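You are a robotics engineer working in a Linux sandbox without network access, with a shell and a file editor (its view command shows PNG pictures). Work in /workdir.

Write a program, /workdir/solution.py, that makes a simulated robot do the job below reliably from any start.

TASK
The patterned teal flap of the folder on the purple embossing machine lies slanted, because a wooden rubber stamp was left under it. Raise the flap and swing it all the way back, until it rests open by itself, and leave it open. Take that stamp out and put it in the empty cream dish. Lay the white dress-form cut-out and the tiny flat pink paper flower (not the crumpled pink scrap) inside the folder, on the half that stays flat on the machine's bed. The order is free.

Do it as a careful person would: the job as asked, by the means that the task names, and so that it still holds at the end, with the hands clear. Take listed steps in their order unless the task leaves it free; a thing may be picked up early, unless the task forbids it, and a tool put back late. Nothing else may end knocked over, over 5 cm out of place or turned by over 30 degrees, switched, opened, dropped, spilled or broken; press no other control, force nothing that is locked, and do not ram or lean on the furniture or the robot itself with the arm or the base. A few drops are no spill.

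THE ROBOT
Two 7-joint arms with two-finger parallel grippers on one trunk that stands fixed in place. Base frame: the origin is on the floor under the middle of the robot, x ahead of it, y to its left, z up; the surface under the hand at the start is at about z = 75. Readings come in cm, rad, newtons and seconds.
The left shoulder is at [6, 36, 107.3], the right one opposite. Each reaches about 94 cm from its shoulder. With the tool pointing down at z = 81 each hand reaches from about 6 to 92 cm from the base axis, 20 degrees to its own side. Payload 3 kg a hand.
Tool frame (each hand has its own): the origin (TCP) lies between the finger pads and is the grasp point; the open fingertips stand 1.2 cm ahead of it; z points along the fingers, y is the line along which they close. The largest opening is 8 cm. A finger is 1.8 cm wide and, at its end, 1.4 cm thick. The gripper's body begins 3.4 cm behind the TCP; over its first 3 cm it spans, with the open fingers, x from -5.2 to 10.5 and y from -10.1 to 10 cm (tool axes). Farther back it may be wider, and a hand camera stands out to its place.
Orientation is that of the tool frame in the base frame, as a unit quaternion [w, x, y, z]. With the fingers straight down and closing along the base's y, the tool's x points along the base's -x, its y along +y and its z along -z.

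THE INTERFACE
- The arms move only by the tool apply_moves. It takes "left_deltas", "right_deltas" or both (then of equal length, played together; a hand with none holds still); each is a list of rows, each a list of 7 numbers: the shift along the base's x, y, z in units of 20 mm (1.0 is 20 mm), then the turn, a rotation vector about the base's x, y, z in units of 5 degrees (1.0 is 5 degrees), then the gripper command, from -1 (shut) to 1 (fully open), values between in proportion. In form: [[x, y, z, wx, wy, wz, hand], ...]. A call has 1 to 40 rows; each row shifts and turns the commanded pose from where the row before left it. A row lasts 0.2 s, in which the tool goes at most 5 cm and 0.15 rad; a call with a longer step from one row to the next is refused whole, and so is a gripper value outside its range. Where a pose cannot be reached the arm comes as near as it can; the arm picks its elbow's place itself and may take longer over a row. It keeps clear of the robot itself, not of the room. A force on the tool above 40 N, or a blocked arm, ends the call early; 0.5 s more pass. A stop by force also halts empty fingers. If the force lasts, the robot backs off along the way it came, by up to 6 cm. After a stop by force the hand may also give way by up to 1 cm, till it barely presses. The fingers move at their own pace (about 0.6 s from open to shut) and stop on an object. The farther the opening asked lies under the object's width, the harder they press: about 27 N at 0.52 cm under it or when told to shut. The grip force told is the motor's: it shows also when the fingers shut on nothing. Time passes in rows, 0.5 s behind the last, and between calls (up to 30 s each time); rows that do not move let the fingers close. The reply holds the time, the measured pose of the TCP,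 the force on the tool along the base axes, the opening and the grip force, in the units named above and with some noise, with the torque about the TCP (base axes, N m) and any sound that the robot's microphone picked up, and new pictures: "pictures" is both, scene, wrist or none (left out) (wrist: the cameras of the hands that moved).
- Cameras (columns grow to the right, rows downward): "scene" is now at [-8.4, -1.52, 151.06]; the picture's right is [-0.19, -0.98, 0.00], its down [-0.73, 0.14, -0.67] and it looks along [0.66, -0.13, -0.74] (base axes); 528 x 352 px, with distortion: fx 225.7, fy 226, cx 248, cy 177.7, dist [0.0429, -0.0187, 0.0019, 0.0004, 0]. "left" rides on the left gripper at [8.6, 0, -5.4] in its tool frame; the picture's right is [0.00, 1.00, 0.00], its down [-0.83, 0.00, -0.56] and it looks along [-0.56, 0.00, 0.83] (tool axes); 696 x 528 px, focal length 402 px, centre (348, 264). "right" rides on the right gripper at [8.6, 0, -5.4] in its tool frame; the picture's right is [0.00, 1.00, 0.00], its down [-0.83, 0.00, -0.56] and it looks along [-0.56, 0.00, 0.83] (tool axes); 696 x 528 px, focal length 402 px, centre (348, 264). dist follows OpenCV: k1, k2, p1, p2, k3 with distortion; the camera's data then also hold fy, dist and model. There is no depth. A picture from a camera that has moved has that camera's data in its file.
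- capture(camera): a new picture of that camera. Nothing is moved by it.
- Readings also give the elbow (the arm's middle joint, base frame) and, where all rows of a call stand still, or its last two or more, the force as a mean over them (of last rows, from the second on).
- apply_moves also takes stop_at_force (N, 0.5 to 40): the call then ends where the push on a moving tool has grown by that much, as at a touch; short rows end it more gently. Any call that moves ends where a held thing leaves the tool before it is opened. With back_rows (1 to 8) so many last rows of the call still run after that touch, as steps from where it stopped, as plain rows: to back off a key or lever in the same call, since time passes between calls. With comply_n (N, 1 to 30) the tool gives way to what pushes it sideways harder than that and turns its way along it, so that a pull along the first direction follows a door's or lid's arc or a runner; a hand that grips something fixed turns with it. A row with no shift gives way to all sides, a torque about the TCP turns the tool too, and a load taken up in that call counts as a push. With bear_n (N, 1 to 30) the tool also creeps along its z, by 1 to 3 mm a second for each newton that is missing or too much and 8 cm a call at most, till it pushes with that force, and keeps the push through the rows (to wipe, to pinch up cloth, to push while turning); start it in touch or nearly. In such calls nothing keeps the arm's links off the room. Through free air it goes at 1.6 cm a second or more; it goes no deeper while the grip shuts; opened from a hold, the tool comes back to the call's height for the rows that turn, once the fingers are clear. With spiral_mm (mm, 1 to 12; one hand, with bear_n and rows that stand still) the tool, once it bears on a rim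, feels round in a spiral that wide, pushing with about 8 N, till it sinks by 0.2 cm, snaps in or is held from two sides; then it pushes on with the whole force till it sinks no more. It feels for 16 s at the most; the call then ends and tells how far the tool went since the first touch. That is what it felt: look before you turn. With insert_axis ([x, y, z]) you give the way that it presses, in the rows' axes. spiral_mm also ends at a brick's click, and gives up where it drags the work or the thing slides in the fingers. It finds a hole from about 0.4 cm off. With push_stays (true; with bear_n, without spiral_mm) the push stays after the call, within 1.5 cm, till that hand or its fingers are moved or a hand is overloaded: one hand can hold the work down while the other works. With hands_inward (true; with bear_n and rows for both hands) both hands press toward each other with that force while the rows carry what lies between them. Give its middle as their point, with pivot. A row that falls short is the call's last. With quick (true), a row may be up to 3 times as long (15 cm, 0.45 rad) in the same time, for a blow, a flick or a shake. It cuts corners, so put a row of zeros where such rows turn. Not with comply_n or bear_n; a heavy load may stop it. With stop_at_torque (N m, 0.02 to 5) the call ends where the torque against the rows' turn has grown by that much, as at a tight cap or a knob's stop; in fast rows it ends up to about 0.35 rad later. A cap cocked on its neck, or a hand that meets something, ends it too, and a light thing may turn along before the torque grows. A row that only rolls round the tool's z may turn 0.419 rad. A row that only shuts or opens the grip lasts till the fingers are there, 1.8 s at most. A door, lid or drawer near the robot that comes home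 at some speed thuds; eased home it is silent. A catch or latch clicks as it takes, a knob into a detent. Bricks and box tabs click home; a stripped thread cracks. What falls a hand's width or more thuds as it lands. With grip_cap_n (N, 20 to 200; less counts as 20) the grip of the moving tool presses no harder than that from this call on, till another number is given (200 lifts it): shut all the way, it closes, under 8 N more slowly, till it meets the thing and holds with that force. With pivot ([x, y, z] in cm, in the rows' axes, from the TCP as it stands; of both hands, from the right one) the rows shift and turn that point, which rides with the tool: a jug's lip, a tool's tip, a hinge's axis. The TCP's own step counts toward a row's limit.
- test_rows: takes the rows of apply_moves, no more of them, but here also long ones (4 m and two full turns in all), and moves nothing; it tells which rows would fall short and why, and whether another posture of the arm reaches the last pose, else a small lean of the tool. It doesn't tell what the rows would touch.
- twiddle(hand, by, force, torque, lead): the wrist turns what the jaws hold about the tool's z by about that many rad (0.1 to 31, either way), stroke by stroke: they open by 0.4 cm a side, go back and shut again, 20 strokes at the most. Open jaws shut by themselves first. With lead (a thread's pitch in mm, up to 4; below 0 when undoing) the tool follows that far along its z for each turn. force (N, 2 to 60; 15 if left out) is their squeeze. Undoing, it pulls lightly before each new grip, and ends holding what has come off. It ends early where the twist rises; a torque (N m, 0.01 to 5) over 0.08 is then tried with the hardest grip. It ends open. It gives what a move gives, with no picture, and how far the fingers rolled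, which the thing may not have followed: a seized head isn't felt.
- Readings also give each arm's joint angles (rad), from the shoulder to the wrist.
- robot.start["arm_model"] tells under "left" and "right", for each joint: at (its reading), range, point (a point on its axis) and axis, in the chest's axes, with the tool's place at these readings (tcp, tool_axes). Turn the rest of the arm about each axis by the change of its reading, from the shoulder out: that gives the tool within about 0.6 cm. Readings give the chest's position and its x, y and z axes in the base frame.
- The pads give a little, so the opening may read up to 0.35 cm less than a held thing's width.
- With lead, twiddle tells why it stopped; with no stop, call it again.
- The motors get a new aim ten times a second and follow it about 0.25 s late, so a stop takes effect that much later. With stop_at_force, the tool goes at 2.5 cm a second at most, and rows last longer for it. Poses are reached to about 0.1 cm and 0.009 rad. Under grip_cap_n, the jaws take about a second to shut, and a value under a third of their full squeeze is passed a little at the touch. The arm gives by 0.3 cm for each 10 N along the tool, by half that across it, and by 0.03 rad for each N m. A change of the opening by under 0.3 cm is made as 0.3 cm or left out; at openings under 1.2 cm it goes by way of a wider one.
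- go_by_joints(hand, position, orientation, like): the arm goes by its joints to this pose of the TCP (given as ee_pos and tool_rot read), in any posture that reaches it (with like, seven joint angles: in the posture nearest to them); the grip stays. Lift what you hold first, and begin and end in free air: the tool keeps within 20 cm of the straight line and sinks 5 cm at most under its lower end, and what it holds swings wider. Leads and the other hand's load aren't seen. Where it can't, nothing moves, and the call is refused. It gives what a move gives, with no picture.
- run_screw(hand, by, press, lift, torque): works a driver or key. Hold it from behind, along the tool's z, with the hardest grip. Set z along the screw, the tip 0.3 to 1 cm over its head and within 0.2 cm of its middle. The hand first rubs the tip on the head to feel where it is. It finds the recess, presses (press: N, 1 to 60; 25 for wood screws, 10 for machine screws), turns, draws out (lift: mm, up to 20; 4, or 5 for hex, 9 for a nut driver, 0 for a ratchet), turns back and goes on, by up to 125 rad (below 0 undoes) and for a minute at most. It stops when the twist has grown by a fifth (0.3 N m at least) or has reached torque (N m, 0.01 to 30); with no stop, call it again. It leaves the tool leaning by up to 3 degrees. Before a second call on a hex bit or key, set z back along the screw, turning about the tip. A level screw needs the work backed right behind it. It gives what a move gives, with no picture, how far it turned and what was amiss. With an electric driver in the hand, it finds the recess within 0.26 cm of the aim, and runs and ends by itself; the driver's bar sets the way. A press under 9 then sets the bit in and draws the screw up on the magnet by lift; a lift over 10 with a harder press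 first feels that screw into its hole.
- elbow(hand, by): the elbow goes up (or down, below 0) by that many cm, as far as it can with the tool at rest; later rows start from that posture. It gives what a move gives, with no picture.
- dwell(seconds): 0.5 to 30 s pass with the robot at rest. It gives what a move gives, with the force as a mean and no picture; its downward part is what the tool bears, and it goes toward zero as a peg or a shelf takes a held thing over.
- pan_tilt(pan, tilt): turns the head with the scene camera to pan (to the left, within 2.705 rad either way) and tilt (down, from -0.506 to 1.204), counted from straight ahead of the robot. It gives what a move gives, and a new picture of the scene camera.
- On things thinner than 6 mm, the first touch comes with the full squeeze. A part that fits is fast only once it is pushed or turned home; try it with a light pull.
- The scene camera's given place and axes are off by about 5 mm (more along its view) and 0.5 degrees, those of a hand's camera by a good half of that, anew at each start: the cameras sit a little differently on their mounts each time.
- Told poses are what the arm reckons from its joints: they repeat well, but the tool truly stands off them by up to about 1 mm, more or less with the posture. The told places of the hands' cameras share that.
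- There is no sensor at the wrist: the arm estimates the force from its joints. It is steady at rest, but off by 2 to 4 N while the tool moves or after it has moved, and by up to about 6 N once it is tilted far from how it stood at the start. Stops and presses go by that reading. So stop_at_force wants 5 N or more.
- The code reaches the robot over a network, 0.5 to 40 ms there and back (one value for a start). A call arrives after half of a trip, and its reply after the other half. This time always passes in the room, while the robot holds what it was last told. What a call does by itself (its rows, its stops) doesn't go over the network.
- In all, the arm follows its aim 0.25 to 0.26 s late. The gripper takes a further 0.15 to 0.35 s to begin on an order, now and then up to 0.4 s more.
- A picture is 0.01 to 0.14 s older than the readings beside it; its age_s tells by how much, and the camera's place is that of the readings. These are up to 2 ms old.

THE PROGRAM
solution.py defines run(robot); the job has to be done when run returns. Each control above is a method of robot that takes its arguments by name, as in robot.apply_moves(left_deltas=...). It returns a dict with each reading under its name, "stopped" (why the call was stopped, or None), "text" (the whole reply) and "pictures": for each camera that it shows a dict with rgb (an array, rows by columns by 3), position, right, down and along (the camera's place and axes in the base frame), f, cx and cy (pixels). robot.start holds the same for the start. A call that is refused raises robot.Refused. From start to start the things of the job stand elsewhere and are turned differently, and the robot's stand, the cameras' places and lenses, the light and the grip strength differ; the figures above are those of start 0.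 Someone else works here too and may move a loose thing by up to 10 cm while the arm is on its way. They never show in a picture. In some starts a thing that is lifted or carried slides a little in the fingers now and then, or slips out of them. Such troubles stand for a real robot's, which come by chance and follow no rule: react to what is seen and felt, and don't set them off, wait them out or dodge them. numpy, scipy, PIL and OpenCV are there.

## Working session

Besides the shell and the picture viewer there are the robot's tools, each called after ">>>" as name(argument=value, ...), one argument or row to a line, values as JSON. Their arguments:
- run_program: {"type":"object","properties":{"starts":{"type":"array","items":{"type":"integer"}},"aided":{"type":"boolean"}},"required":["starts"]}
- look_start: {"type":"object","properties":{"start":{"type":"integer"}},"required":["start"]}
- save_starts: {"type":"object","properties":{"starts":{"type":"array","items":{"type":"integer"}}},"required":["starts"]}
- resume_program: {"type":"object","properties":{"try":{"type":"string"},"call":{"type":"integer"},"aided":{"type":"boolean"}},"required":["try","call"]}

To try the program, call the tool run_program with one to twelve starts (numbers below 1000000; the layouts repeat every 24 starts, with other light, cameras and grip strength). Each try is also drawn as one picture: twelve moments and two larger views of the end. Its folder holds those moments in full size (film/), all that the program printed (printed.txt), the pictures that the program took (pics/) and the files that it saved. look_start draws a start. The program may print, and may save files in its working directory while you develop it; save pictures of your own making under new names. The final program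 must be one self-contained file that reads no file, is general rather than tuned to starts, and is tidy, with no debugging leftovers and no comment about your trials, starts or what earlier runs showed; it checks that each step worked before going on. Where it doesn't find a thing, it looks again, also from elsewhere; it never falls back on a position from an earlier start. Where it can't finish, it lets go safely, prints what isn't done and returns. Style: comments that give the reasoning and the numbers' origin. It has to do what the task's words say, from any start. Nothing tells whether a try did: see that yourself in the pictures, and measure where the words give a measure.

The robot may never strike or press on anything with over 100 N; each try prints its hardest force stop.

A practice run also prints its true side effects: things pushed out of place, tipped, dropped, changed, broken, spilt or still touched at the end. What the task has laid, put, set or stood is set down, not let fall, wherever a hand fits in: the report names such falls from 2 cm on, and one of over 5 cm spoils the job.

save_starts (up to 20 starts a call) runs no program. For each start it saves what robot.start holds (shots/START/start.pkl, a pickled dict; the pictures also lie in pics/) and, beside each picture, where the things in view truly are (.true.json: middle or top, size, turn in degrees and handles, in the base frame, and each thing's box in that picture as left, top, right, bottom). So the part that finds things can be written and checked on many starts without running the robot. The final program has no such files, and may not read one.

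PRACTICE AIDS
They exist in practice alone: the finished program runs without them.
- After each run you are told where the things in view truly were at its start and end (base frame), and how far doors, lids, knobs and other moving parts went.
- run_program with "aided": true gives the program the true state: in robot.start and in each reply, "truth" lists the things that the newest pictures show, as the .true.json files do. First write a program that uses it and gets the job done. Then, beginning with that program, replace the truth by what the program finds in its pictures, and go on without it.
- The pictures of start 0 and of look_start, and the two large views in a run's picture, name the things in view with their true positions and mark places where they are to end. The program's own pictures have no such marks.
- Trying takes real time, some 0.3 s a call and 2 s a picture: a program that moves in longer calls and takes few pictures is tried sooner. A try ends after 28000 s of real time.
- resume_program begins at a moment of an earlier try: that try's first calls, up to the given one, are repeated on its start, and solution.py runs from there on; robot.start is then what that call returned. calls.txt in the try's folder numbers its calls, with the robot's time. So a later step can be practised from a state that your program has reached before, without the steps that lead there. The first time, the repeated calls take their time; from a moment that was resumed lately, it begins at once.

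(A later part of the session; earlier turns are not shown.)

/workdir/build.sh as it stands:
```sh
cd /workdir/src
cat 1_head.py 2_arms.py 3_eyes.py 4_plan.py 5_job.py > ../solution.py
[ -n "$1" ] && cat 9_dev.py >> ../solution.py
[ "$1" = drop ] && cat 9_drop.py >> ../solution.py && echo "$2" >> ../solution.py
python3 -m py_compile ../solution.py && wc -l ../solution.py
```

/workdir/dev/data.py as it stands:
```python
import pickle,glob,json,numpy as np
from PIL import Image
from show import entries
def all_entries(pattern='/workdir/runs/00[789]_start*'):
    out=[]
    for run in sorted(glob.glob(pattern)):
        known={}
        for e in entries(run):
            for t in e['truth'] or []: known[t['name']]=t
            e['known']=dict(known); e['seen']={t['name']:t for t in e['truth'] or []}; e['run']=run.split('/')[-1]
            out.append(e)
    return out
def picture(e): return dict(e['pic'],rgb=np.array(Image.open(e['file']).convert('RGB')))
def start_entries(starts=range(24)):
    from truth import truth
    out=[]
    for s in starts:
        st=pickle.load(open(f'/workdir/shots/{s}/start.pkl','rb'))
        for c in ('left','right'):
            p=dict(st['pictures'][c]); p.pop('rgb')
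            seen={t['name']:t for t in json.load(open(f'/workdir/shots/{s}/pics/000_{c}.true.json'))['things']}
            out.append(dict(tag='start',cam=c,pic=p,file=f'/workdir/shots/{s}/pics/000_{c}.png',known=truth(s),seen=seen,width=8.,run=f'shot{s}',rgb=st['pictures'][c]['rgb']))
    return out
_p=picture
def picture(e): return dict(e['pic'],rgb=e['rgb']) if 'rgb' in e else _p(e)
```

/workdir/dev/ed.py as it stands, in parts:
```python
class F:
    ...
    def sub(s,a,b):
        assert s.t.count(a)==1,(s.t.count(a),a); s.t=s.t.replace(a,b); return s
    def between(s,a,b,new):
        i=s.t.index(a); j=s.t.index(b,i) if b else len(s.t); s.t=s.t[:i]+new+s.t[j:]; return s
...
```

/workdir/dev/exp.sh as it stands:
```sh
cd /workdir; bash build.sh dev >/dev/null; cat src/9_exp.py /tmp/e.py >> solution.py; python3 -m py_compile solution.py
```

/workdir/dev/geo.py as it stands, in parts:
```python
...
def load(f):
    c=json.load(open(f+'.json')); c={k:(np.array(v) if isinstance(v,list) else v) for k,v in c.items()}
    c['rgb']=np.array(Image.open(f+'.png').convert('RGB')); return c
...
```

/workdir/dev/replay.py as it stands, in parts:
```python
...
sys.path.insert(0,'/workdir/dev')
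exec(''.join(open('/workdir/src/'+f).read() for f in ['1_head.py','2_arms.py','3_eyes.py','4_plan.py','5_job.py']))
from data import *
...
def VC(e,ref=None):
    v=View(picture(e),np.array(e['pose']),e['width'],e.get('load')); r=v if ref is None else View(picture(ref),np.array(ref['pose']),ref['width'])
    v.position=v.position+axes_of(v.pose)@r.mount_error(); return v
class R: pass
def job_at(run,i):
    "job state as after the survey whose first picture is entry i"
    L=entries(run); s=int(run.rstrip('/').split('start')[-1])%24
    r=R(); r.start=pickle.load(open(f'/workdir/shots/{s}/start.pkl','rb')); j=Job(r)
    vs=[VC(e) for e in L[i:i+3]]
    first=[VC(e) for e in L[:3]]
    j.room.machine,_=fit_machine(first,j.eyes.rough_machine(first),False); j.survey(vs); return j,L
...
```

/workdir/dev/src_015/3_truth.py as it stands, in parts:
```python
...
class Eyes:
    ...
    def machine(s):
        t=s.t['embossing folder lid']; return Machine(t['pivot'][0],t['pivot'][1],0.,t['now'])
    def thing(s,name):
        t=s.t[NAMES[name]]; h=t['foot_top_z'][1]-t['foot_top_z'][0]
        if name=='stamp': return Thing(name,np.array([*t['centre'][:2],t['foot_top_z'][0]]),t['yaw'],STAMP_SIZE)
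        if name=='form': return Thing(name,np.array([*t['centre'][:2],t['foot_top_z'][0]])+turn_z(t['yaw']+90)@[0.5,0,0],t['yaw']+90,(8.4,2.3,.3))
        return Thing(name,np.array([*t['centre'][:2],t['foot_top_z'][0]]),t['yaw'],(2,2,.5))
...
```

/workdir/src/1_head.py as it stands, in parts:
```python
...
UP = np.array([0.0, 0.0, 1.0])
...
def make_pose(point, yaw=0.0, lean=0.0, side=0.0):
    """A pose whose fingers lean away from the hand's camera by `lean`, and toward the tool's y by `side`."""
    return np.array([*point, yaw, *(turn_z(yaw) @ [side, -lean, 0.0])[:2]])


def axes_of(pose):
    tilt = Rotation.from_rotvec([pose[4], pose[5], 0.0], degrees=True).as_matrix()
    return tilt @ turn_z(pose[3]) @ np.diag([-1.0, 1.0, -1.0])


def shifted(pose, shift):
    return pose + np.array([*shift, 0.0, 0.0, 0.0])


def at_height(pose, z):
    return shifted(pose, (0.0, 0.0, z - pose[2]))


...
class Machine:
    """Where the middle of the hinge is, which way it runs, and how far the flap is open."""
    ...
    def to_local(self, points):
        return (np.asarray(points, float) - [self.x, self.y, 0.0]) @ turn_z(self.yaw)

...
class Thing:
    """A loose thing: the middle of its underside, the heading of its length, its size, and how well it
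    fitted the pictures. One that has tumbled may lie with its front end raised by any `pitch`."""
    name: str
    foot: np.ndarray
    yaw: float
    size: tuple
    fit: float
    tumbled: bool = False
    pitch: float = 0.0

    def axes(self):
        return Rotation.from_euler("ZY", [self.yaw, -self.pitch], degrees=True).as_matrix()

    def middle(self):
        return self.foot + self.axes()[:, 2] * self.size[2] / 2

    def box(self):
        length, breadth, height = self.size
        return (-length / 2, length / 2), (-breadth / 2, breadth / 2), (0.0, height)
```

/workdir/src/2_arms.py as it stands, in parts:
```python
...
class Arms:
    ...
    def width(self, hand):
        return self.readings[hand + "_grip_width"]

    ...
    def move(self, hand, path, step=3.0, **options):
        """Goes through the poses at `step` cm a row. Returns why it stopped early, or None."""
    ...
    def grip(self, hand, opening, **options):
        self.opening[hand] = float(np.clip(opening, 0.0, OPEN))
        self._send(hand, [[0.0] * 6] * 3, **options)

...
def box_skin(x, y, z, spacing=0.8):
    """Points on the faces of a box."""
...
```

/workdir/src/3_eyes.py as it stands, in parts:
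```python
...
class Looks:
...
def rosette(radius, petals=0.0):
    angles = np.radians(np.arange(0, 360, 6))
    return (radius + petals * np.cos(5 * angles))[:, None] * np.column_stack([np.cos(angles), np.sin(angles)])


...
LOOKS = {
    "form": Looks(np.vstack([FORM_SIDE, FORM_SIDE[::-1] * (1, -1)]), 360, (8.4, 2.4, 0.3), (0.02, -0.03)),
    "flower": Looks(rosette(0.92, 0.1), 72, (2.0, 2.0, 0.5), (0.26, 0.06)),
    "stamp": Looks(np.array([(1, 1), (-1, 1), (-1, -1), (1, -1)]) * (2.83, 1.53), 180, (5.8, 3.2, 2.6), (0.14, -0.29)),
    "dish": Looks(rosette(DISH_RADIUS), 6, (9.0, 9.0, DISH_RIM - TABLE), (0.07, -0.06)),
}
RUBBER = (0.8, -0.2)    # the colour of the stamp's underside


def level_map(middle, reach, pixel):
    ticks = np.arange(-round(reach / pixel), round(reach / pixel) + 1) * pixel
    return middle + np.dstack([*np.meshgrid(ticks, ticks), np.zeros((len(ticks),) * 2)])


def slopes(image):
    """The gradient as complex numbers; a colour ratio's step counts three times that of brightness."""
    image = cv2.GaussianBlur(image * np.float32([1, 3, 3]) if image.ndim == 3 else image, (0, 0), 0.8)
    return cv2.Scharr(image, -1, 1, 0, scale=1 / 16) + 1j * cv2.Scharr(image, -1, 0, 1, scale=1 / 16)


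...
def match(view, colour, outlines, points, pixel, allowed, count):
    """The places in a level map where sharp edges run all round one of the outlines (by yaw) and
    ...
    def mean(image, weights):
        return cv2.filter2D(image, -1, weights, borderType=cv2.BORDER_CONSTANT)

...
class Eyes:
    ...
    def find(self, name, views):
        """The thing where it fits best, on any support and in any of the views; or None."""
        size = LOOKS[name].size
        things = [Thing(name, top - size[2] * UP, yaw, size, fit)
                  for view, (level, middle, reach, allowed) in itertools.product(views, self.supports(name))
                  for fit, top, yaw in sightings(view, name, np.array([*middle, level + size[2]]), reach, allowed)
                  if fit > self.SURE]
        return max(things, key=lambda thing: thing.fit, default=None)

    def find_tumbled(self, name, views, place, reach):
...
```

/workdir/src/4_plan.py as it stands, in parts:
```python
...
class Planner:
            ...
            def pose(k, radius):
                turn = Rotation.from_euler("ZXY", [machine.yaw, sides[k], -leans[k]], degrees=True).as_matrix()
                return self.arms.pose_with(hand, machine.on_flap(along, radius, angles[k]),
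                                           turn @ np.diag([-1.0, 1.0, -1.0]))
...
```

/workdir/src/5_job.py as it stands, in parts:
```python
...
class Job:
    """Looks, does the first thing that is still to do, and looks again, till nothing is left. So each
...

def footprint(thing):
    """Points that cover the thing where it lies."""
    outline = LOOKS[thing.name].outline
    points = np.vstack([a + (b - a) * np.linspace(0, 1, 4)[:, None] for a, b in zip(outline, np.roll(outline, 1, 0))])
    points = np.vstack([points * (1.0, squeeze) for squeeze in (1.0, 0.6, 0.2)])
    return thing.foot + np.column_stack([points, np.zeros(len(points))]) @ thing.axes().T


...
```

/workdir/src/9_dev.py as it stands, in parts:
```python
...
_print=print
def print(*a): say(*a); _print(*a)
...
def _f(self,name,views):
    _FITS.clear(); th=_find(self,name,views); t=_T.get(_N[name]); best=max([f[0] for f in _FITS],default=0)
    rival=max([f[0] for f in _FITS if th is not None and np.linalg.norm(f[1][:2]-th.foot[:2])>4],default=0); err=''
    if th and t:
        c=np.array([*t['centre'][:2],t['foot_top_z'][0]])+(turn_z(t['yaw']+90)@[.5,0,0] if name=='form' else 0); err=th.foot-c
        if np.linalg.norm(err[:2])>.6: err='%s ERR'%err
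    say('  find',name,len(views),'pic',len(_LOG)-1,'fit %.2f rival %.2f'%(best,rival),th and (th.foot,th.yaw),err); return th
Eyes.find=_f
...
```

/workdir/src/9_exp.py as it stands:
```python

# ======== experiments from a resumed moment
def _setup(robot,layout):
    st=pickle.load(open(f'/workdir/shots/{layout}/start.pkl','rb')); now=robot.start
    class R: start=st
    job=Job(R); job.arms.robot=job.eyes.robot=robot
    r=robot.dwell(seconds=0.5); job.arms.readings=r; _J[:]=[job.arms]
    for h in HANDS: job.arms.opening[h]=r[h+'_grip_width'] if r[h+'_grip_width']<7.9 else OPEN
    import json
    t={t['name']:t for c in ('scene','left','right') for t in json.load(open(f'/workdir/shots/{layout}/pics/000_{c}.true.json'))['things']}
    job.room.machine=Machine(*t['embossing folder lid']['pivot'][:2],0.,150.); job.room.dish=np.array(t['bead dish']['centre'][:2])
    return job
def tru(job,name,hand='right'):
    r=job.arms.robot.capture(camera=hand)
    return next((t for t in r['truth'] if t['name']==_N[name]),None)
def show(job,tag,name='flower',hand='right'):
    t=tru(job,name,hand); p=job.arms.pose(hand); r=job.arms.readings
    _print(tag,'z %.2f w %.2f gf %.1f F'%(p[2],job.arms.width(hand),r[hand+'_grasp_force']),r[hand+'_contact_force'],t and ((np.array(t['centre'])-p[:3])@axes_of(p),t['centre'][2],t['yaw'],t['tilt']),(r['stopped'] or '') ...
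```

>>> resume_program(
  try="018_start37",
  call=103,
  aided=true,
)

```text
start 37: the program ran to its end; ended at 425 s after 133 calls; force stops 0; side effects: flower pink is still touched; picture: runs/024_start37/film.png
truly, at the start (base frame, cm): embossing folder lid middle [76.1, -7.2, 81.4], turned to 20.5 degrees (shut 0.0, open 150.0); rubber stamp middle [75.9, -10.5, 80.2], turned -90.0 degrees; dish top [65.2, 10.0, 75.7], turned -82.0 degrees; chipboard dress form middle [51.8, -10.0, 75.2], turned -90.0 degrees; embossing folder top [75.9, -7.5, 78.9], turned -90.0 degrees; paper flower middle [51.0, -2.0, 75.3], turned -90.0 degrees; punch lever middle [61.8, -27.5, 80.6], turned to -0.0 degrees (shut 0.0, open 20.0); card strip middle [55.5, -18.5, 75.0], turned -86.0 degrees; circle punch middle [58.5, -29.5, 77.5], turned -90.0 degrees; bead tub middle [53.0, 9.0, 77.8], turned -90.0 degrees; card kit pack middle [61.2, -42.9, 75.6], turned -109.0 degrees; paper pad middle [56.4, -45.4, 75.2], turned -109.0 degrees; bead dish middle [65.2, 10.0, 76.6], turned -82.0 degrees; cream rosette middle [68.6, -42.7, 76.7]; card blank middle [35.0, -50.0, 75.0], turned -90.0 degrees; crumpled paper scrap middle [75.4, -23.8, 76.0]
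truly, at the end (base frame, cm): embossing folder lid middle [76.1, 4.9, 82.4], turned to 150.0 degrees (shut 0.0, open 150.0); rubber stamp middle [65.1, 9.9, 77.4], turned -105.0 degrees; dish top [65.2, 10.0, 75.7], turned -82.0 degrees; chipboard dress form middle [74.1, -10.4, 79.0], turned -90.0 degrees; embossing folder top [75.9, -7.5, 78.9], turned -90.0 degrees; paper flower middle [52.2, -7.7, 81.6], turned 166.0 degrees; card strip middle [55.5, -18.5, 75.0], turned -86.0 degrees; bead tub middle [53.1, 9.0, 77.8], turned -90.0 degrees; bead dish middle [65.2, 10.0, 76.6], turned -82.0 degrees; punch lever middle [61.8, -27.5, 80.6], turned to -0.0 degrees (shut 0.0, open 20.0); punch ram middle [61.5, -27.5, 78.6], slid to -0.0 (shut 0.0, open 1.6); circle punch middle [58.5, -29.5, 77.5], turned -90.0 degrees; embosser bed middle [76.1, -7.5, 78.5], slid to 0.0 (shut 0.0, open 22.8); embossing machine middle [87.5, -7.5, 81.3], turned -90.0 degrees; embosser roller middle [88.5, -7.5, 80.9], turned to 0.0 degrees (shut 0.0, open 360.0); card kit pack middle [61.2, -42.9, 75.6], turned -109.0 degrees
truly, parts that move: embossing folder lid turns from 0 (shut) to 150 (open) degrees: 20.5 at the start, 20.5 to 150 on the way, 150 at the end; punch lever turns from 0 (shut) to 20 (open) degrees: -0 at the start, -0 to -0 on the way, -0 at the end; embosser bed slides from 0 (shut) to 228 (open) mm: 0 at the start, 0 to 0 on the way, 0 at the end; punch ram slides from 0 (shut) to 16 (open) mm: -0 at the start, -0 to -0 on the way, -0 at the end; embosser roller turns from 0 (shut) to 360 (open) degrees: 0 at the start, 0 to 0 on the way, 0 at the end
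press 0.3 wide 4 h 0.40 ask 0.8 t180: w 0.82 gf 0.8 dz -0.18  | carried  ([0.03, -0.03, 1.48], 180) | F 7 z 76.59 -> ([-0.18, -0.02, 4.12], 180)
press 0.45 wide 4 h 0.40 ask 0.8 t180: w 0.83 gf 0.8 dz 0.11  | carried  ([0.17, 0.03, 1.45], 180) | F 9 z 76.57 -> ([-0.08, 0.2, 4.03], 180)
press 0.45 wide 4 h 0.35 ask 0.8 t180: w 0.72 gf 0.7 dz 0.13  | carried  ([0.1, -0.0, 1.4], 180) | F 8 z 76.62 -> ([-0.18, -0.87, 3.94], 180)
press 0.3 wide 4 h 0.35 ask 0.9 t180: w 0.88 gf 0.7 dz 0.06  | carried  ([0.1, -0.03, 1.42], 180) | F 6 z 76.59 -> ([-0.08, -0.05, 4.1], 180)
press 0.45 wide 4 h 0.30 ask 0.9 t180: w 0.82 gf 0.5 dz 0.11  | carried  ([0.05, -0.04, 1.44], 174) | F 9 z 76.60 -> ([-0.25, -0.01, 3.9], 180)
press 0.45 wide 4 h 0.45 ask 0.7 t180: w 0.84 gf 0.2 dz 0.02  | carried  ([-0.19, 0.03, 1.54], 168) | F 9 z 76.59 -> ([-0.43, 0.08, 4.14], 180)
press 0.45 wide 4 h 0.40 ask 0.6 t180: w 0.68 gf 0.2 dz 0.02  | carried  ([-0.06, -0.02, 1.43], 180) | F 9 z 76.57 -> ([-0.22, -0.23, 4.16], 180)
press 0.45 wide 4 h 0.30 ask 1.1 t180: w 1.06 gf 0.1 dz 0.13  | carried  ([0.04, -0.41, 1.76], 143) | F 6 z 76.52 -> ([0.16, -2.05, 1.86], 127) | F 9 z 76.53 -> ([0.08, -2.01, 1.85], 127) | F 8 z 76.50 -> ([0.13, -2.06, 1.82], 128)
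STUCK/LOST {'name': 'paper flower', 'centre': [52.1, -7.7, 81.6], 'size': [2.0, 1.9, 0.5], 'yaw': 168.0, 'tilt': 127, 'foot_top_z': [80.4, 82.8]}
```

```bash
cd /workdir; tail -2 runs/024_start37/calls.txt; cat > /tmp/e.py <<'E'
rng=np.random.default_rng(3)
def rel(job,h='right'):
    t=tru(job,'flower'); p=job.arms.pose(h); return t and (np.round((np.array(t['centre'])-p[:3])@axes_of(p),2).tolist(),t['tilt'])
def free(job,mode,h='right'):
    a=job.arms; yaw=a.pose(h)[3]; home=make_pose((50,-9,76.6),yaw); s=mode
    for k in range(4):
        a.grip(h,0.75 if mode=='pinch' else 1.5,grip_cap_n=20)
        a.move(h,[shifted(home,1.5*UP)]); a.move(h,[shifted(home,-(.4 if mode=='pinch' else .75)*UP)],step=.3); s+=' | F %.0f z %.2f'%(a.readings[h+'_contact_force'][2],a.pose(h)[2])
        a.grip(h,4. if mode=='pinch' else 6.,grip_cap_n=200); s+=' w %.1f'%a.width(h); a.move(h,[shifted(home,3*UP)],step=1.); q=rel(job); s+=' -> %s'%(q,)
        if q and q[0][2]>3: _print(s); return True
    _print(s,'FAILED'); return False
def stick(job,h='right'):
    a=job.arms
    for k in range(4):
        t=tru(job,'flower'); yaw=rng.uniform(0,72); pose=make_pose((*t['centre'][:2],76.5),yaw); pose[:3]+=.15*axes_of(pose)[:,1]
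        a.move(h,[shifted(pose,3*UP)]); a.grip(h,3.2); a.move(h,[pose],step=.5); a.grip(h,1.1,grip_cap_n=20); a.move(h,[shifted(pose,.3*UP)],step=.5); a.grip(h,2.2); a.move(h,[shifted(pose,2*UP)],step=.5)
        q=rel(job)
        if q and q[0][2]<2.5: _print('stuck after',k+1,q); return True
    return False
def run(robot):
    job=_setup(robot,13)
    for mode in ('pinch','wipe','pinch','wipe','pinch','wipe'):
        if not (free(job,mode) or free(job,'wipe' if mode=='pinch' else 'pinch')) or not stick(job): break
E
bash dev/exp.sh
```

```text
235 424.5 s apply_moves
236 424.6 s capture
```

>>> resume_program(
  try="024_start37",
  call=235,
  aided=true,
)

```text
start 37: the program ran to its end; ended at 603 s after 130 calls; force stops 1, the hardest at 40 N; side effects: flower pink is still touched; picture: runs/025_start37/film.png
truly, at the start (base frame, cm): embossing folder lid middle [76.1, -7.2, 81.4], turned to 20.5 degrees (shut 0.0, open 150.0); rubber stamp middle [75.9, -10.5, 80.2], turned -90.0 degrees; dish top [65.2, 10.0, 75.7], turned -82.0 degrees; chipboard dress form middle [51.8, -10.0, 75.2], turned -90.0 degrees; embossing folder top [75.9, -7.5, 78.9], turned -90.0 degrees; paper flower middle [51.0, -2.0, 75.3], turned -90.0 degrees; punch lever middle [61.8, -27.5, 80.6], turned to -0.0 degrees (shut 0.0, open 20.0); card strip middle [55.5, -18.5, 75.0], turned -86.0 degrees; circle punch middle [58.5, -29.5, 77.5], turned -90.0 degrees; bead tub middle [53.0, 9.0, 77.8], turned -90.0 degrees; card kit pack middle [61.2, -42.9, 75.6], turned -109.0 degrees; paper pad middle [56.4, -45.4, 75.2], turned -109.0 degrees; bead dish middle [65.2, 10.0, 76.6], turned -82.0 degrees; cream rosette middle [68.6, -42.7, 76.7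]; card blank middle [35.0, -50.0, 75.0], turned -90.0 degrees; crumpled paper scrap middle [75.4, -23.8, 76.0]
truly, at the end (base frame, cm): embossing folder lid middle [76.1, 4.9, 82.4], turned to 150.0 degrees (shut 0.0, open 150.0); rubber stamp middle [65.1, 9.9, 77.4], turned -105.0 degrees; dish top [65.2, 10.0, 75.7], turned -82.0 degrees; chipboard dress form middle [74.1, -10.4, 79.0], turned -90.0 degrees; embossing folder top [75.9, -7.5, 78.9], turned -90.0 degrees; paper flower middle [51.3, -10.9, 77.3], turned 32.0 degrees; card strip middle [55.5, -18.5, 75.0], turned -86.0 degrees; bead tub middle [53.1, 9.0, 77.8], turned -90.0 degrees; punch ram middle [61.5, -27.5, 78.6], slid to -0.0 (shut 0.0, open 1.6); circle punch middle [58.5, -29.5, 77.5], turned -90.0 degrees; punch lever middle [61.8, -27.5, 80.6], turned to -0.0 degrees (shut 0.0, open 20.0); bead dish middle [65.2, 10.0, 76.6], turned -82.0 degrees; embosser bed middle [76.1, -7.5, 78.5], slid to 0.0 (shut 0.0, open 22.8); card kit pack middle [61.2, -42.9, 75.6], turned -109.0 degrees; paper pad middle [56.4, -45.4, 75.2], turned -109.0 degrees; embossing machine middle [87.5, -7.5, 81.3], turned -90.0 degrees
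truly, parts that move: embossing folder lid turns from 0 (shut) to 150 (open) degrees: 20.5 at the start, 20.5 to 150 on the way, 150 at the end; punch lever turns from 0 (shut) to 20 (open) degrees: -0 at the start, -0 to -0 on the way, -0 at the end; embosser bed slides from 0 (shut) to 228 (open) mm: 0 at the start, 0 to 0 on the way, 0 at the end; punch ram slides from 0 (shut) to 16 (open) mm: -0 at the start, -0 to -0 on the way, -0 at the end; embosser roller turns from 0 (shut) to 360 (open) degrees: 0 at the start, 0 to 0 on the way, 0 at the end
pinch | F 9 z 76.57 w 4.0 -> ([-0.32, 0.07, 4.09], 180)
stuck after 4 ([-0.22, -0.89, 1.82], 126)
wipe | F 4 z 76.39 w 6.0 -> ([-0.2, -0.14, 4.15], 180)
stuck after 1 ([-0.13, -1.24, 1.83], 127)
pinch | F 10 z 76.59 w 4.0 -> ([-0.14, 0.03, 4.06], 180)
stuck after 2 ([-0.01, -1.23, 1.81], 127)
wipe | F 16 z 76.39 w 6.0 -> ([-0.11, -3.08, 1.8], 127) | F 14 z 76.42 w 6.0 -> ([-0.13, -3.21, 1.85], 127) | F 15 z 76.46 w 6.0 -> ([-0.18, -3.17, 1.86], 127) | F 15 z 76.47 w 6.0 -> ([-0.13, -3.17, 1.78], 126) FAILED
pinch | F 8 z 76.60 w 4.0 -> ([-0.17, -2.19, 1.83], 127) | F 10 z 76.56 w 4.0 -> ([-0.16, -2.27, 1.85], 126) | F 8 z 76.57 w 4.0 -> ([-0.23, -2.22, 1.87], 127) | F 9 z 76.57 w 4.0 -> ([-0.18, -2.26, 1.83], 127) FAILED
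```

```bash
cd /workdir/dev; python3 - <<'E'
from replay import *
ims=[]
for run,i in (('018_start24',2),('018_start38',2),('018_start44',2),('018_start31',2)):
    L=all_entries('/workdir/runs/'+run)
    im=np.mean([picture(e)['rgb'].astype(float) for e in L if e['width']>7.9 and e['cam']==L[i]['cam']],0)[365:505,70:210]
    ims.append(cv2.resize(np.uint8(np.clip((im/110)**.8*255,0,255)),(560,560),interpolation=cv2.INTER_CUBIC))
Image.fromarray(np.vstack([np.hstack(ims[:2]),np.hstack(ims[2:])])).save('a.png')
E
```

```text
(no output)
```

View /workdir/dev/a.png

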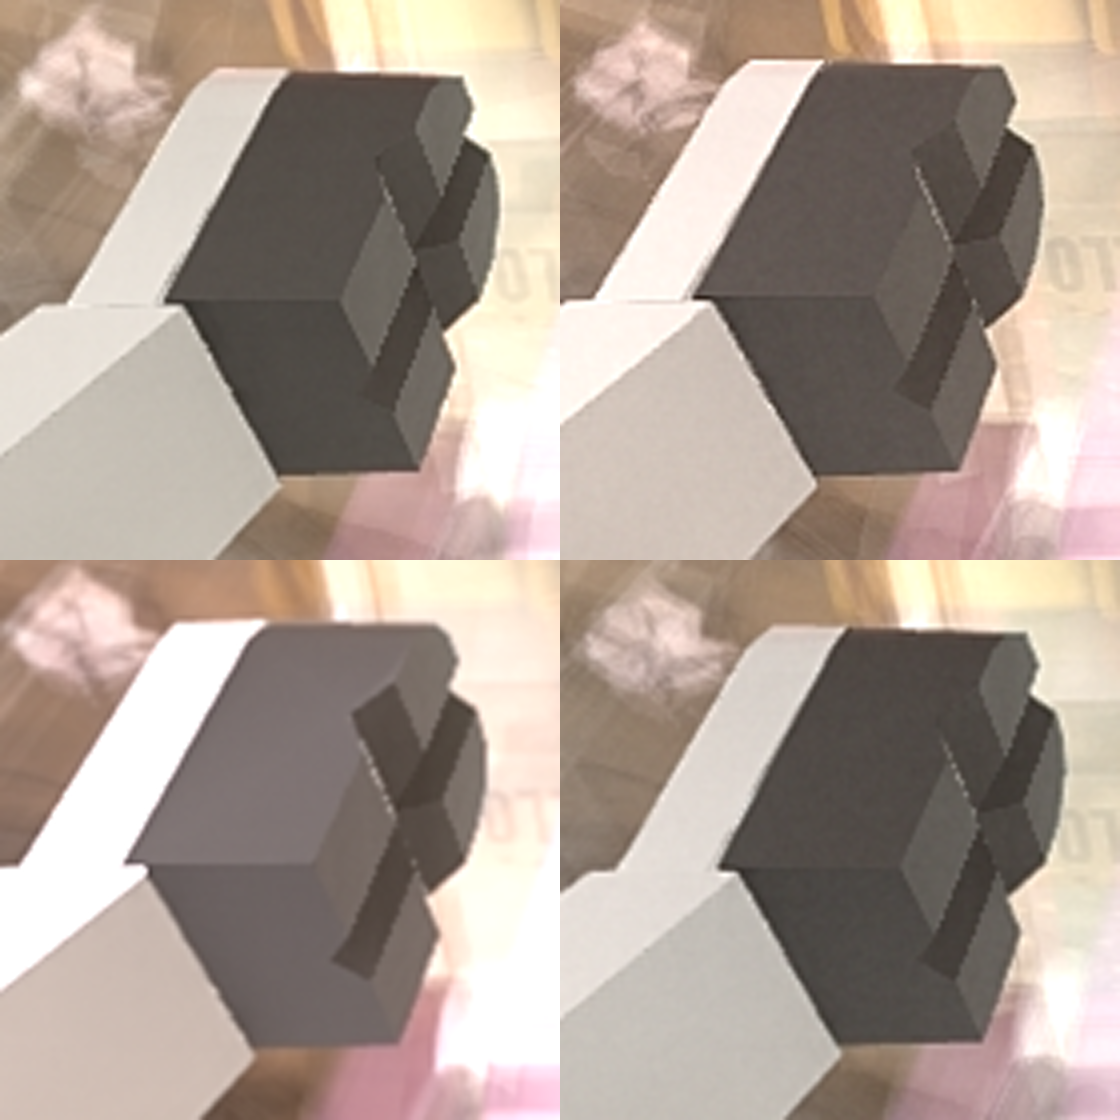

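```bash
cd /workdir; cat > /tmp/e.py <<'E'
rng=np.random.default_rng(5)
def rel(job,h='right'):
    t=tru(job,'flower'); p=job.arms.pose(h); return t and (np.round((np.array(t['centre'])-p[:3])@axes_of(p),2).tolist(),t['tilt'])
def trial(job,hgt,w,off,press,h='right',err=.07):
    a=job.arms; t=tru(job,'flower'); yaw=rng.uniform(-10,62)
    if t is None or t['centre'][2]>76: _print('STUCK/LOST',t); return False
    pose=make_pose((*(t['centre'][:2]+rng.normal(size=2)*err),76.2+hgt),yaw); pose[:3]-=off*axes_of(pose)[:,0]
    a.move(h,[shifted(pose,4*UP)]); a.grip(h,3.2); a.move(h,[pose],step=.5); z0=a.pose(h)[2]
    a.grip(h,w,grip_cap_n=20); r=a.readings; s='off %.2f h %.2f ask %.1f t%d: w %.2f gf %.1f z %.2f %s'%(off,hgt,w,t['tilt'],a.width(h),r[h+'_grasp_force'],a.pose(h)[2],'STOP' if r['stopped'] else '')
    home=make_pose((50,-8,76.2+hgt),yaw)
    st=a.move(h,[shifted(pose,UP)],step=.5); s+=' | up %s'%(rel(job),); t=tru(job,'flower')
    if t and t['centre'][2]>75.5:
      st=a.move(h,[shifted(home,(-4,-4,1)),shifted(home,(4,-4,1)),shifted(home,(0,0,1))],step=2.) or st
      s+=' | carried %s %s'%('STOP' if st else '',rel(job))
      for k in range(3):
        a.move(h,[at_height(home,76.65-(press if k==0 else .4))],step=.3); s+=' | F %.0f'%(a.readings[h+'_contact_force'][2])
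        a.grip(h,3.5,grip_cap_n=200); a.move(h,[shifted(home,3*UP)],step=1.); q=rel(job); s+=' -> %s'%(q,)
        if q and q[0][2]>3: break
        a.grip(h,.75)
    a.grip(h,3.5); a.move(h,[shifted(a.pose(h),4*UP)])
    _print('press',press,s); return True
def run(robot):
    job=_setup(robot,13)
    for hgt,w,off,press in [(.4,.7,.55,-.1),(.35,.7,-.55,-.1),(.35,.6,.55,-.1),(.4,.5,.55,-.1),(.35,.7,.7,-.1),(.35,.7,.4,-.1),(.35,.7,.55,.3),(.4,.4,-.55,-.1),(.4,0,.55,-.1)]:
        if not trial(job,hgt,w,off,press): break
E
bash dev/exp.sh
```

```text
(no output)
```

>>> resume_program(
  try="018_start37",
  call=103,
  aided=true,
)

```text
start 37: the program ran to its end; ended at 371 s after 87 calls; force stops 0; side effects: flower pink is still touched; picture: runs/026_start37/film.png
truly, at the start (base frame, cm): embossing folder lid middle [76.1, -7.2, 81.4], turned to 20.5 degrees (shut 0.0, open 150.0); rubber stamp middle [75.9, -10.5, 80.2], turned -90.0 degrees; dish top [65.2, 10.0, 75.7], turned -82.0 degrees; chipboard dress form middle [51.8, -10.0, 75.2], turned -90.0 degrees; embossing folder top [75.9, -7.5, 78.9], turned -90.0 degrees; paper flower middle [51.0, -2.0, 75.3], turned -90.0 degrees; punch lever middle [61.8, -27.5, 80.6], turned to -0.0 degrees (shut 0.0, open 20.0); card strip middle [55.5, -18.5, 75.0], turned -86.0 degrees; circle punch middle [58.5, -29.5, 77.5], turned -90.0 degrees; bead tub middle [53.0, 9.0, 77.8], turned -90.0 degrees; card kit pack middle [61.2, -42.9, 75.6], turned -109.0 degrees; paper pad middle [56.4, -45.4, 75.2], turned -109.0 degrees; bead dish middle [65.2, 10.0, 76.6], turned -82.0 degrees; cream rosette middle [68.6, -42.7, 76.7]; card blank middle [35.0, -50.0, 75.0], turned -90.0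 degrees; crumpled paper scrap middle [75.4, -23.8, 76.0]
truly, at the end (base frame, cm): embossing folder lid middle [76.1, 4.9, 82.4], turned to 150.0 degrees (shut 0.0, open 150.0); rubber stamp middle [65.1, 9.9, 77.4], turned -105.0 degrees; dish top [65.2, 10.0, 75.7], turned -82.0 degrees; chipboard dress form middle [74.1, -10.4, 79.0], turned -90.0 degrees; embossing folder top [75.9, -7.5, 78.9], turned -90.0 degrees; paper flower middle [47.7, -7.9, 81.7], turned -105.0 degrees; card strip middle [55.5, -18.5, 75.0], turned -86.0 degrees; bead tub middle [53.0, 9.0, 77.8], turned -90.0 degrees; punch lever middle [61.8, -27.5, 80.6], turned to -0.0 degrees (shut 0.0, open 20.0); punch ram middle [61.5, -27.5, 78.6], slid to -0.0 (shut 0.0, open 1.6); circle punch middle [58.5, -29.5, 77.5], turned -90.0 degrees; bead dish middle [65.2, 10.0, 76.6], turned -82.0 degrees; embosser bed middle [76.1, -7.5, 78.5], slid to 0.0 (shut 0.0, open 22.8); card kit pack middle [61.2, -42.9, 75.6], turned -109.0 degrees; embossing machine middle [87.5, -7.5, 81.3], turned -90.0 degrees; embosser roller middle [88.5, -7.5, 80.9], turned to 0.0 degrees (shut 0.0, open 360.0)
truly, parts that move: embossing folder lid turns from 0 (shut) to 150 (open) degrees: 20.5 at the start, 20.5 to 150 on the way, 150 at the end; punch lever turns from 0 (shut) to 20 (open) degrees: -0 at the start, -0 to -0 on the way, -0 at the end; embosser bed slides from 0 (shut) to 228 (open) mm: 0 at the start, 0 to 0 on the way, 0 at the end; punch ram slides from 0 (shut) to 16 (open) mm: -0 at the start, -0 to -0 on the way, -0 at the end; embosser roller turns from 0 (shut) to 360 (open) degrees: 0 at the start, 0 to 0 on the way, 0 at the end
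press -0.1 off 0.55 h 0.40 ask 0.7 t180: w 0.80 gf 0.0 z 76.68  | up ([0.44, 0.1, 1.77], 137) | carried  ([1.26, -4.34, 2.4], 180) | F 3 -> ([1.36, -4.44, 4.34], 180)
press -0.1 off -0.55 h 0.35 ask 0.7 t180: w 0.86 gf 0.5 z 76.63  | up ([-0.43, -0.02, 1.47], 180) | carried  ([-0.4, 0.05, 1.46], 180) | F 1 -> ([-0.02, -1.55, 1.87], 127) | F 9 -> ([0.15, 1.72, 1.85], 126) | F 11 -> ([-0.39, 0.21, 4.02], 180)
press -0.1 off 0.55 h 0.35 ask 0.6 t180: w 0.71 gf 0.2 z 76.62  | up ([0.52, -0.16, 1.42], 180) | carried  ([0.54, -0.16, 1.45], 180) | F 0 -> ([0.48, 0.03, 4.34], 180)
press -0.1 off 0.55 h 0.40 ask 0.5 t180: w 0.49 gf 0.1 z 76.66  | up ([0.56, 0.22, 1.47], 178) | carried  ([0.49, 0.19, 1.51], 178) | F 1 -> ([0.78, 1.83, 1.8], 129) | F 8 -> ([0.97, 1.7, 1.78], 112) | F 8 -> ([0.78, 1.73, 1.61], 131)
STUCK/LOST {'name': 'paper flower', 'centre': [47.8, -7.9, 81.6], 'size': [2.0, 1.9, 0.5], 'yaw': -106.0, 'tilt': 147, 'foot_top_z': [80.8, 82.5]}
```

```bash
cd /workdir/dev; cat > t_land.py <<'E'
from replay import *
import glob,os
N={'stamp':'rubber stamp','form':'chipboard dress form','flower':'paper flower'}
for name in sys.argv[2:]:
  for run in sorted(glob.glob('/workdir/runs/'+sys.argv[1])):
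    try: L=all_entries(run)
    except Exception as e: continue
    calls=[int(os.path.basename(e['file']).split('_')[0]) for e in L]; last=None
    for i,e in enumerate(L):
        t=e['seen'].get(N[name])
        if not t or not e['machine'] or e['width']<7.9 or t['centre'][2]>83: continue
        m=Machine(**L[-1]['machine']); c=m.to_local(t['centre']); d=m.to_local([*L[-1]['dish'],0])[:2]
        if last is not None and np.linalg.norm(c-last)>1.2:
            fine=(np.linalg.norm(c[:2]-d)<2 if name=='stamp' else abs(c[0])<5.5 and c[2]>78.8) and t['tilt']<12
            if not fine: print(name,run.split('/')[-1],'pic',i,'call',calls[i],'at',c.round(1),'yaw',t['yaw'],'tilt',t['tilt'],'dish',d.round(1),'flap',e['machine']['flap'])
        last=c
E
python3 t_land.py '01[24678]_start*' form flower stamp
```

```text
form 012_start34 pic 19 call 126 at [-18.7  -9.1  75.2] yaw -90.0 tilt 0 dish [-7.7 10.8] flap 149.0
form 012_start34 pic 23 call 149 at [-8.7 -9.1 77.9] yaw -97.0 tilt 1 dish [-7.7 10.8] flap 149.0
form 014_start0 pic 20 call 116 at [-13.1  -9.1  76.6] yaw -90.0 tilt 22 dish [-10.1  10.6] flap 150.0
form 014_start1 pic 29 call 136 at [-11.6  -9.3  78.3] yaw -89.0 tilt 10 dish [-13.1  11.8] flap 149.0
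form 014_start13 pic 20 call 113 at [-10.6  -9.1  77.6] yaw -90.0 tilt 38 dish [-10.8  10.9] flap 149.0
form 014_start22 pic 28 call 151 at [-14.4  -9.8  81. ] yaw -70.0 tilt 0 dish [-16.2  -1. ] flap 150.0
form 014_start26 pic 22 call 117 at [-11.9  -9.2  77. ] yaw -90.0 tilt 29 dish [-12.8  10.7] flap 151.0
form 014_start3 pic 20 call 111 at [-11.3  -9.3  77.2] yaw -90.0 tilt 31 dish [-8.   9.5] flap 150.0
form 014_start7 pic 20 call 113 at [-11.   -9.1  78.4] yaw -90.0 tilt 10 dish [-5.8  9.5] flap 150.0
form 016_start0 pic 22 call 140 at [-11.6  -9.2  77.2] yaw -90.0 tilt 31 dish [-9.9 10.6] flap 150.0
form 016_start1 pic 32 call 155 at [-11.4  -9.2  77.2] yaw -90.0 tilt 31 dish [-13.2  11.9] flap 150.0
form 016_start13 pic 18 call 119 at [-11.5  -9.1  77.2] yaw -90.0 tilt 31 dish [-10.9  10.9] flap 150.0
form 016_start26 pic 18 call 120 at [-10.7  -9.2  77.4] yaw -90.0 tilt 35 dish [-12.7  10.6] flap 150.0
form 016_start7 pic 39 call 180 at [-10.8  -9.   77.4] yaw -90.0 tilt 35 dish [-6.1  9.5] flap 150.0
form 017_start1 pic 24 call 148 at [-12.1  -9.2  77. ] yaw -89.0 tilt 28 dish [-13.3  11.9] flap 150.0
form 017_start13 pic 31 call 177 at [-12.8  -9.1  76.7] yaw -90.0 tilt 23 dish [-10.9  10.9] flap 150.0
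form 018_start47 pic 15 call 97 at [-12.3  -8.4  75.2] yaw -147.0 tilt 0 dish [-15.7   0.2] flap 150.0
flower 014_start0 pic 25 call 141 at [-9.4 -5.5 78.6] yaw -93.0 tilt 49 dish [-10.1  10.6] flap 150.0
flower 014_start1 pic 51 call 228 at [-9.  -3.5 78.6] yaw -63.0 tilt 52 dish [-13.1  11.8] flap 149.0
flower 014_start13 pic 30 call 153 at [-9.2 -3.4 78.6] yaw -87.0 tilt 51 dish [-10.8  10.9] flap 149.0
flower 014_start22 pic 50 call 243 at [-9.2 -3.4 78.6] yaw -66.0 tilt 54 dish [-16.2  -1. ] flap 150.0
flower 014_start26 pic 32 call 157 at [-9.2 -3.6 78.6] yaw -84.0 tilt 47 dish [-12.8  10.7] flap 151.0
flower 014_start3 pic 29 call 144 at [-10.7  -3.3  75.2] yaw -106.0 tilt 180 dish [-8.   9.5] flap 150.0
flower 014_start7 pic 33 call 163 at [-11.7  -4.8  75.2] yaw -105.0 tilt 180 dish [-5.8  9.5] flap 150.0
flower 014_start8 pic 26 call 131 at [-10.5  -3.5  75.2] yaw -162.0 tilt 180 dish [-15.7  -0.3] flap 150.0
flower 016_start1 pic 39 call 196 at [-10.5  -3.3  75.2] yaw -105.0 tilt 180 dish [-13.2  11.9] flap 150.0
flower 016_start26 pic 28 call 179 at [-10.8  -3.4  75.2] yaw -68.0 tilt 0 dish [-12.7  10.6] flap 150.0
flower 016_start7 pic 49 call 237 at [-10.7  -3.3  75.2] yaw -105.0 tilt 180 dish [-6.1  9.5] flap 150.0
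flower 018_start32 pic 19 call 121 at [-3.5 -4.8 79.1] yaw -177.0 tilt 180 dish [-15.6  -0.2] flap 149.0
flower 018_start37 pic 19 call 120 at [-23.7  -0.6  75.2] yaw 144.0 tilt 180 dish [-10.9  10.8] flap 150.0
flower 018_start37 pic 23 call 139 at [-24.9   0.4  75.2] yaw 132.0 tilt 180 dish [-10.9  10.8] flap 150.0
stamp 012_start34 pic 7 call 54 at [-14.7  -6.9  76.3] yaw -82.0 tilt 0 dish [-7.7 10.8] flap 98.0
stamp 014_start0 pic 3 call 26 at [  2.6 -10.2  80.2] yaw -63.0 tilt 0 dish [-10.1  10.6] flap 23.0
stamp 014_start0 pic 7 call 54 at [-19.   12.8  76.6] yaw -90.0 tilt 90 dish [-10.1  10.6] flap 98.0
stamp 014_start1 pic 7 call 50 at [-19.7  -7.8  76.8] yaw -63.0 tilt 101 dish [-13.1  11.8] flap 98.0
stamp 014_start1 pic 29 call 136 at [-17.9  -6.9  76.3] yaw -64.0 tilt 180 dish [-13.1  11.8] flap 149.0
stamp 014_start13 pic 7 call 51 at [-15.6  -9.4  76.3] yaw -90.0 tilt 180 dish [-10.8  10.9] flap 99.0
stamp 014_start22 pic 7 call 50 at [-12.9 -11.5  76.3] yaw -67.0 tilt 0 dish [-16.2  -1. ] flap 98.0
stamp 014_start22 pic 11 call 68 at [-15.9 -11.   76.3] yaw -66.0 tilt 0 dish [-16.2  -1. ] flap 98.0
stamp 014_start22 pic 15 call 93 at [-15.9  -9.6  77.9] yaw -67.0 tilt 90 dish [-16.2  -1. ] flap 98.0
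stamp 014_start26 pic 7 call 52 at [-14.7   5.3  78. ] yaw -104.0 tilt 55 dish [-12.8  10.7] flap 98.0
stamp 014_start3 pic 7 call 53 at [-14.6   7.9  77.9] yaw 136.0 tilt 90 dish [-8.   9.5] flap 99.0
stamp 014_start7 pic 7 call 51 at [-16.1  -9.7  76.3] yaw -89.0 tilt 180 dish [-5.8  9.5] flap 99.0
stamp 014_start8 pic 7 call 52 at [-22.3  -7.3  76.6] yaw -74.0 tilt 174 dish [-15.7  -0.3] flap 100.0
stamp 016_start0 pic 7 call 53 at [-18.6  11.2  76.6] yaw -80.0 tilt 90 dish [-9.9 10.6] flap 99.0
stamp 016_start0 pic 11 call 78 at [-9.2 10.3 77.9] yaw -123.0 tilt 51 dish [-9.9 10.6] flap 99.0
stamp 016_start1 pic 7 call 50 at [-22.4  -9.5  76.9] yaw -91.0 tilt 90 dish [-13.2  11.9] flap 99.0
stamp 016_start1 pic 25 call 113 at [-13.1  11.9  77.7] yaw -88.0 tilt 90 dish [-13.2  11.9] flap 99.0
stamp 016_start13 pic 7 call 51 at [-16.3  -9.5  76.3] yaw -90.0 tilt 180 dish [-10.9  10.9] flap 99.0
stamp 016_start13 pic 11 call 75 at [-11.1  11.2  77.7] yaw -130.0 tilt 174 dish [-10.9  10.9] flap 99.0
stamp 016_start22 pic 7 call 50 at [-23.3  -9.6  76.9] yaw -90.0 tilt 90 dish [-16.3  -1. ] flap 99.0
stamp 016_start26 pic 7 call 52 at [-15.2   4.2  77.9] yaw -147.0 tilt 90 dish [-12.7  10.6] flap 98.0
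stamp 016_start26 pic 11 call 76 at [-12.8  11.   78.6] yaw -130.0 tilt 90 dish [-12.7  10.6] flap 98.0
stamp 016_start3 pic 7 call 53 at [-14.4  10.1  76.3] yaw -98.0 tilt 0 dish [-8.   9.5] flap 98.0
stamp 016_start7 pic 7 call 51 at [-23.   -9.5  76.9] yaw -90.0 tilt 90 dish [-6.1  9.5] flap 99.0
stamp 016_start7 pic 29 call 128 at [-6.   9.7 77.8] yaw -165.0 tilt 88 dish [-6.1  9.5] flap 98.0
stamp 016_start8 pic 7 call 52 at [-14.4 -11.6  76.6] yaw -82.0 tilt 90 dish [-15.6  -0.2] flap 99.0
stamp 017_start0 pic 7 call 53 at [-18.8  10.9  76.3] yaw -84.0 tilt 180 dish [-10.1  10.5] flap 99.0
stamp 017_start1 pic 7 call 51 at [-22.2  -9.8  76.9] yaw -87.0 tilt 90 dish [-13.3  11.9] flap 99.0
stamp 017_start1 pic 12 call 80 at [-3.5 -8.9 80.2] yaw 119.0 tilt 0 dish [-13.3  11.9] flap 99.0
stamp 017_start13 pic 7 call 51 at [-15.3  -9.4  76.3] yaw -90.0 tilt 180 dish [-10.9  10.9] flap 98.0
stamp 017_start13 pic 12 call 79 at [-3.5 -8.9 80.5] yaw 120.0 tilt 90 dish [-10.9  10.9] flap 99.0
stamp 017_start26 pic 7 call 52 at [-17.5   6.8  76.3] yaw -65.0 tilt 0 dish [-12.7  10.6] flap 98.0
stamp 017_start7 pic 11 call 70 at [-21.9  -7.4  76.9] yaw -98.0 tilt 89 dish [-5.8  9.4] flap 99.0
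stamp 017_start7 pic 16 call 97 at [-3.5 -8.8 80.2] yaw -61.0 tilt 0 dish [-5.8  9.4] flap 99.0
stamp 017_start7 pic 20 call 117 at [-4.5 -7.7 80.2] yaw -68.0 tilt 0 dish [-5.8  9.4] flap 99.0
stamp 017_start8 pic 7 call 52 at [-15.   -9.2  76.3] yaw -90.0 tilt 180 dish [-15.6  -0.2] flap 100.0
```

```bash
cd /workdir; cp -r src dev/src_018; PYTHONPATH=/workdir/dev python3 - <<'E'
from ed import F
with F('1_head.py') as f:
    f.sub('''    pitch: float = 0.0
''','''    pitch: float = 0.0
    face_down: bool = False     # of the flower
''')
with F('3_eyes.py') as f:
    f.sub('''RUBBER = (0.8, -0.2)    # the colour of the stamp's underside
''','''RUBBER = (0.8, -0.2)    # the colour of the stamp's underside
FLOWER_BASE = 0.8       # across the white disc under the flower


def footprint(thing):
    """Points that cover the thing where it lies."""
    if thing.name == "stamp":
        return thing.foot + box_skin(*thing.box()) @ thing.axes().T
    outline = LOOKS[thing.name].outline
    points = np.vstack([a + (b - a) * np.linspace(0, 1, 4)[:, None] for a, b in zip(outline, np.roll(outline, 1, 0))])
    points = np.vstack([points * (1.0, squeeze) for squeeze in (1.0, 0.6, 0.2)])
    return thing.foot + np.column_stack([points, np.zeros(len(points))]) @ thing.axes().T
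''')
    f.sub('''        return max(things, key=lambda thing: thing.fit, default=None)
''','''        thing = max(things, key=lambda thing: thing.fit, default=None)
        if thing and name == "flower":      # face down, it shows its white base
            top = thing.foot + size[2] * UP
            near = level_map(top, 2.0, 0.06)
            fit, base, _ = max((match(view, (0.02, -0.02), {0: rosette(FLOWER_BASE / 2)}, near, 0.06,
                                      np.linalg.norm(near - top, axis=-1) < 0.6, 1)[0] for view in views),
                               key=lambda found: found[0])
            if fit > self.SURE:
                return replace(thing, foot=base - size[2] * UP, face_down=True)
        return thing
''')
with F('5_job.py') as f:
    f.between('def footprint(thing):','def run(robot):','')
E
cat > dev/t_base.py <<'E'
from replay import *
import glob,os,replay
_m=match; FI=[]
def m2(view,colour,*a):
    r=_m(view,colour,*a)
    if colour==(0.02,-0.02): FI.append(r[0][0])
    return r
replay.match=m2
def test(run,i,n):
    L=all_entries('/workdir/runs/'+run); s=int(run.split('start')[-1])%24
    r=R(); r.start=pickle.load(open(f'/workdir/shots/{s}/start.pkl','rb')); j=Job(r)
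    e=L[i+n-1]; j.room.machine=Machine(**e['machine']); j.room.dish=e['dish']; FI.clear()
    th=j.eyes.find('flower',[VC(e) for e in L[i:i+n]]); t=e['known']['paper flower']
    print(run,i,n,'tilt',t['tilt'],j.room.machine.to_local(t['centre']).round(1),th and ('fit %.2f'%th.fit,th.face_down,np.round(FI,2),'err',th.middle()-t['centre']),flush=True)
for a in sys.argv[1:]:
    run,i,n=a.split(':'); test(run,int(i),int(n))
E
cd dev; (python3 t_base.py 014_start0:25:3 014_start1:51:3 014_start13:30:3 014_start22:50:3 014_start26:32:3 014_start3:29:3 014_start7:33:3 014_start8:26:3 016_start1:39:3 016_start26:28:3 016_start7:49:3 018_start32:19:3 018_start37:19:3 018_start37:22:1 018_start37:26:1 016_start1:42:1 016_start7:52:1 > /tmp/h1.txt 2>&1 &); python3 t_base.py $(for s in 24 25 27 31 38 41 44 45 55; do echo 018_start$s:0:3 018_start$s:18:1 018_start$s:19:3; done) 2>&1 | cut -c1-150; sleep 3; cat /tmp/h1.txt | cut -c1-150
```

```text
Traceback (most recent call last):
  File "/workdir/dev/t_base.py", line 16, in <module>
    run,i,n=a.split(':'); test(run,int(i),int(n))
                          ~~~~^^^^^^^^^^^^^^^^^^^
  File "/workdir/dev/t_base.py", line 13, in test
    th=j.eyes.find('flower',[VC(e) for e in L[i:i+n]]); t=e['known']['paper flower']
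  File "<string>", line 726, in find
  File "<string>", line 539, in sightings
  File "<string>", line 716, in <lambda>
  File "<string>", line 710, in in_dish
TypeError: unsupported operand type(s) for -: 'float' and 'NoneType'
014_start0 25 3 tilt 49 [-9.4 -5.5 78.6] ('fit 0.44', False, array([0.03, 0.03, 0.02]), 'err', array([ 0.36, -0.1 , -0.75]))
```

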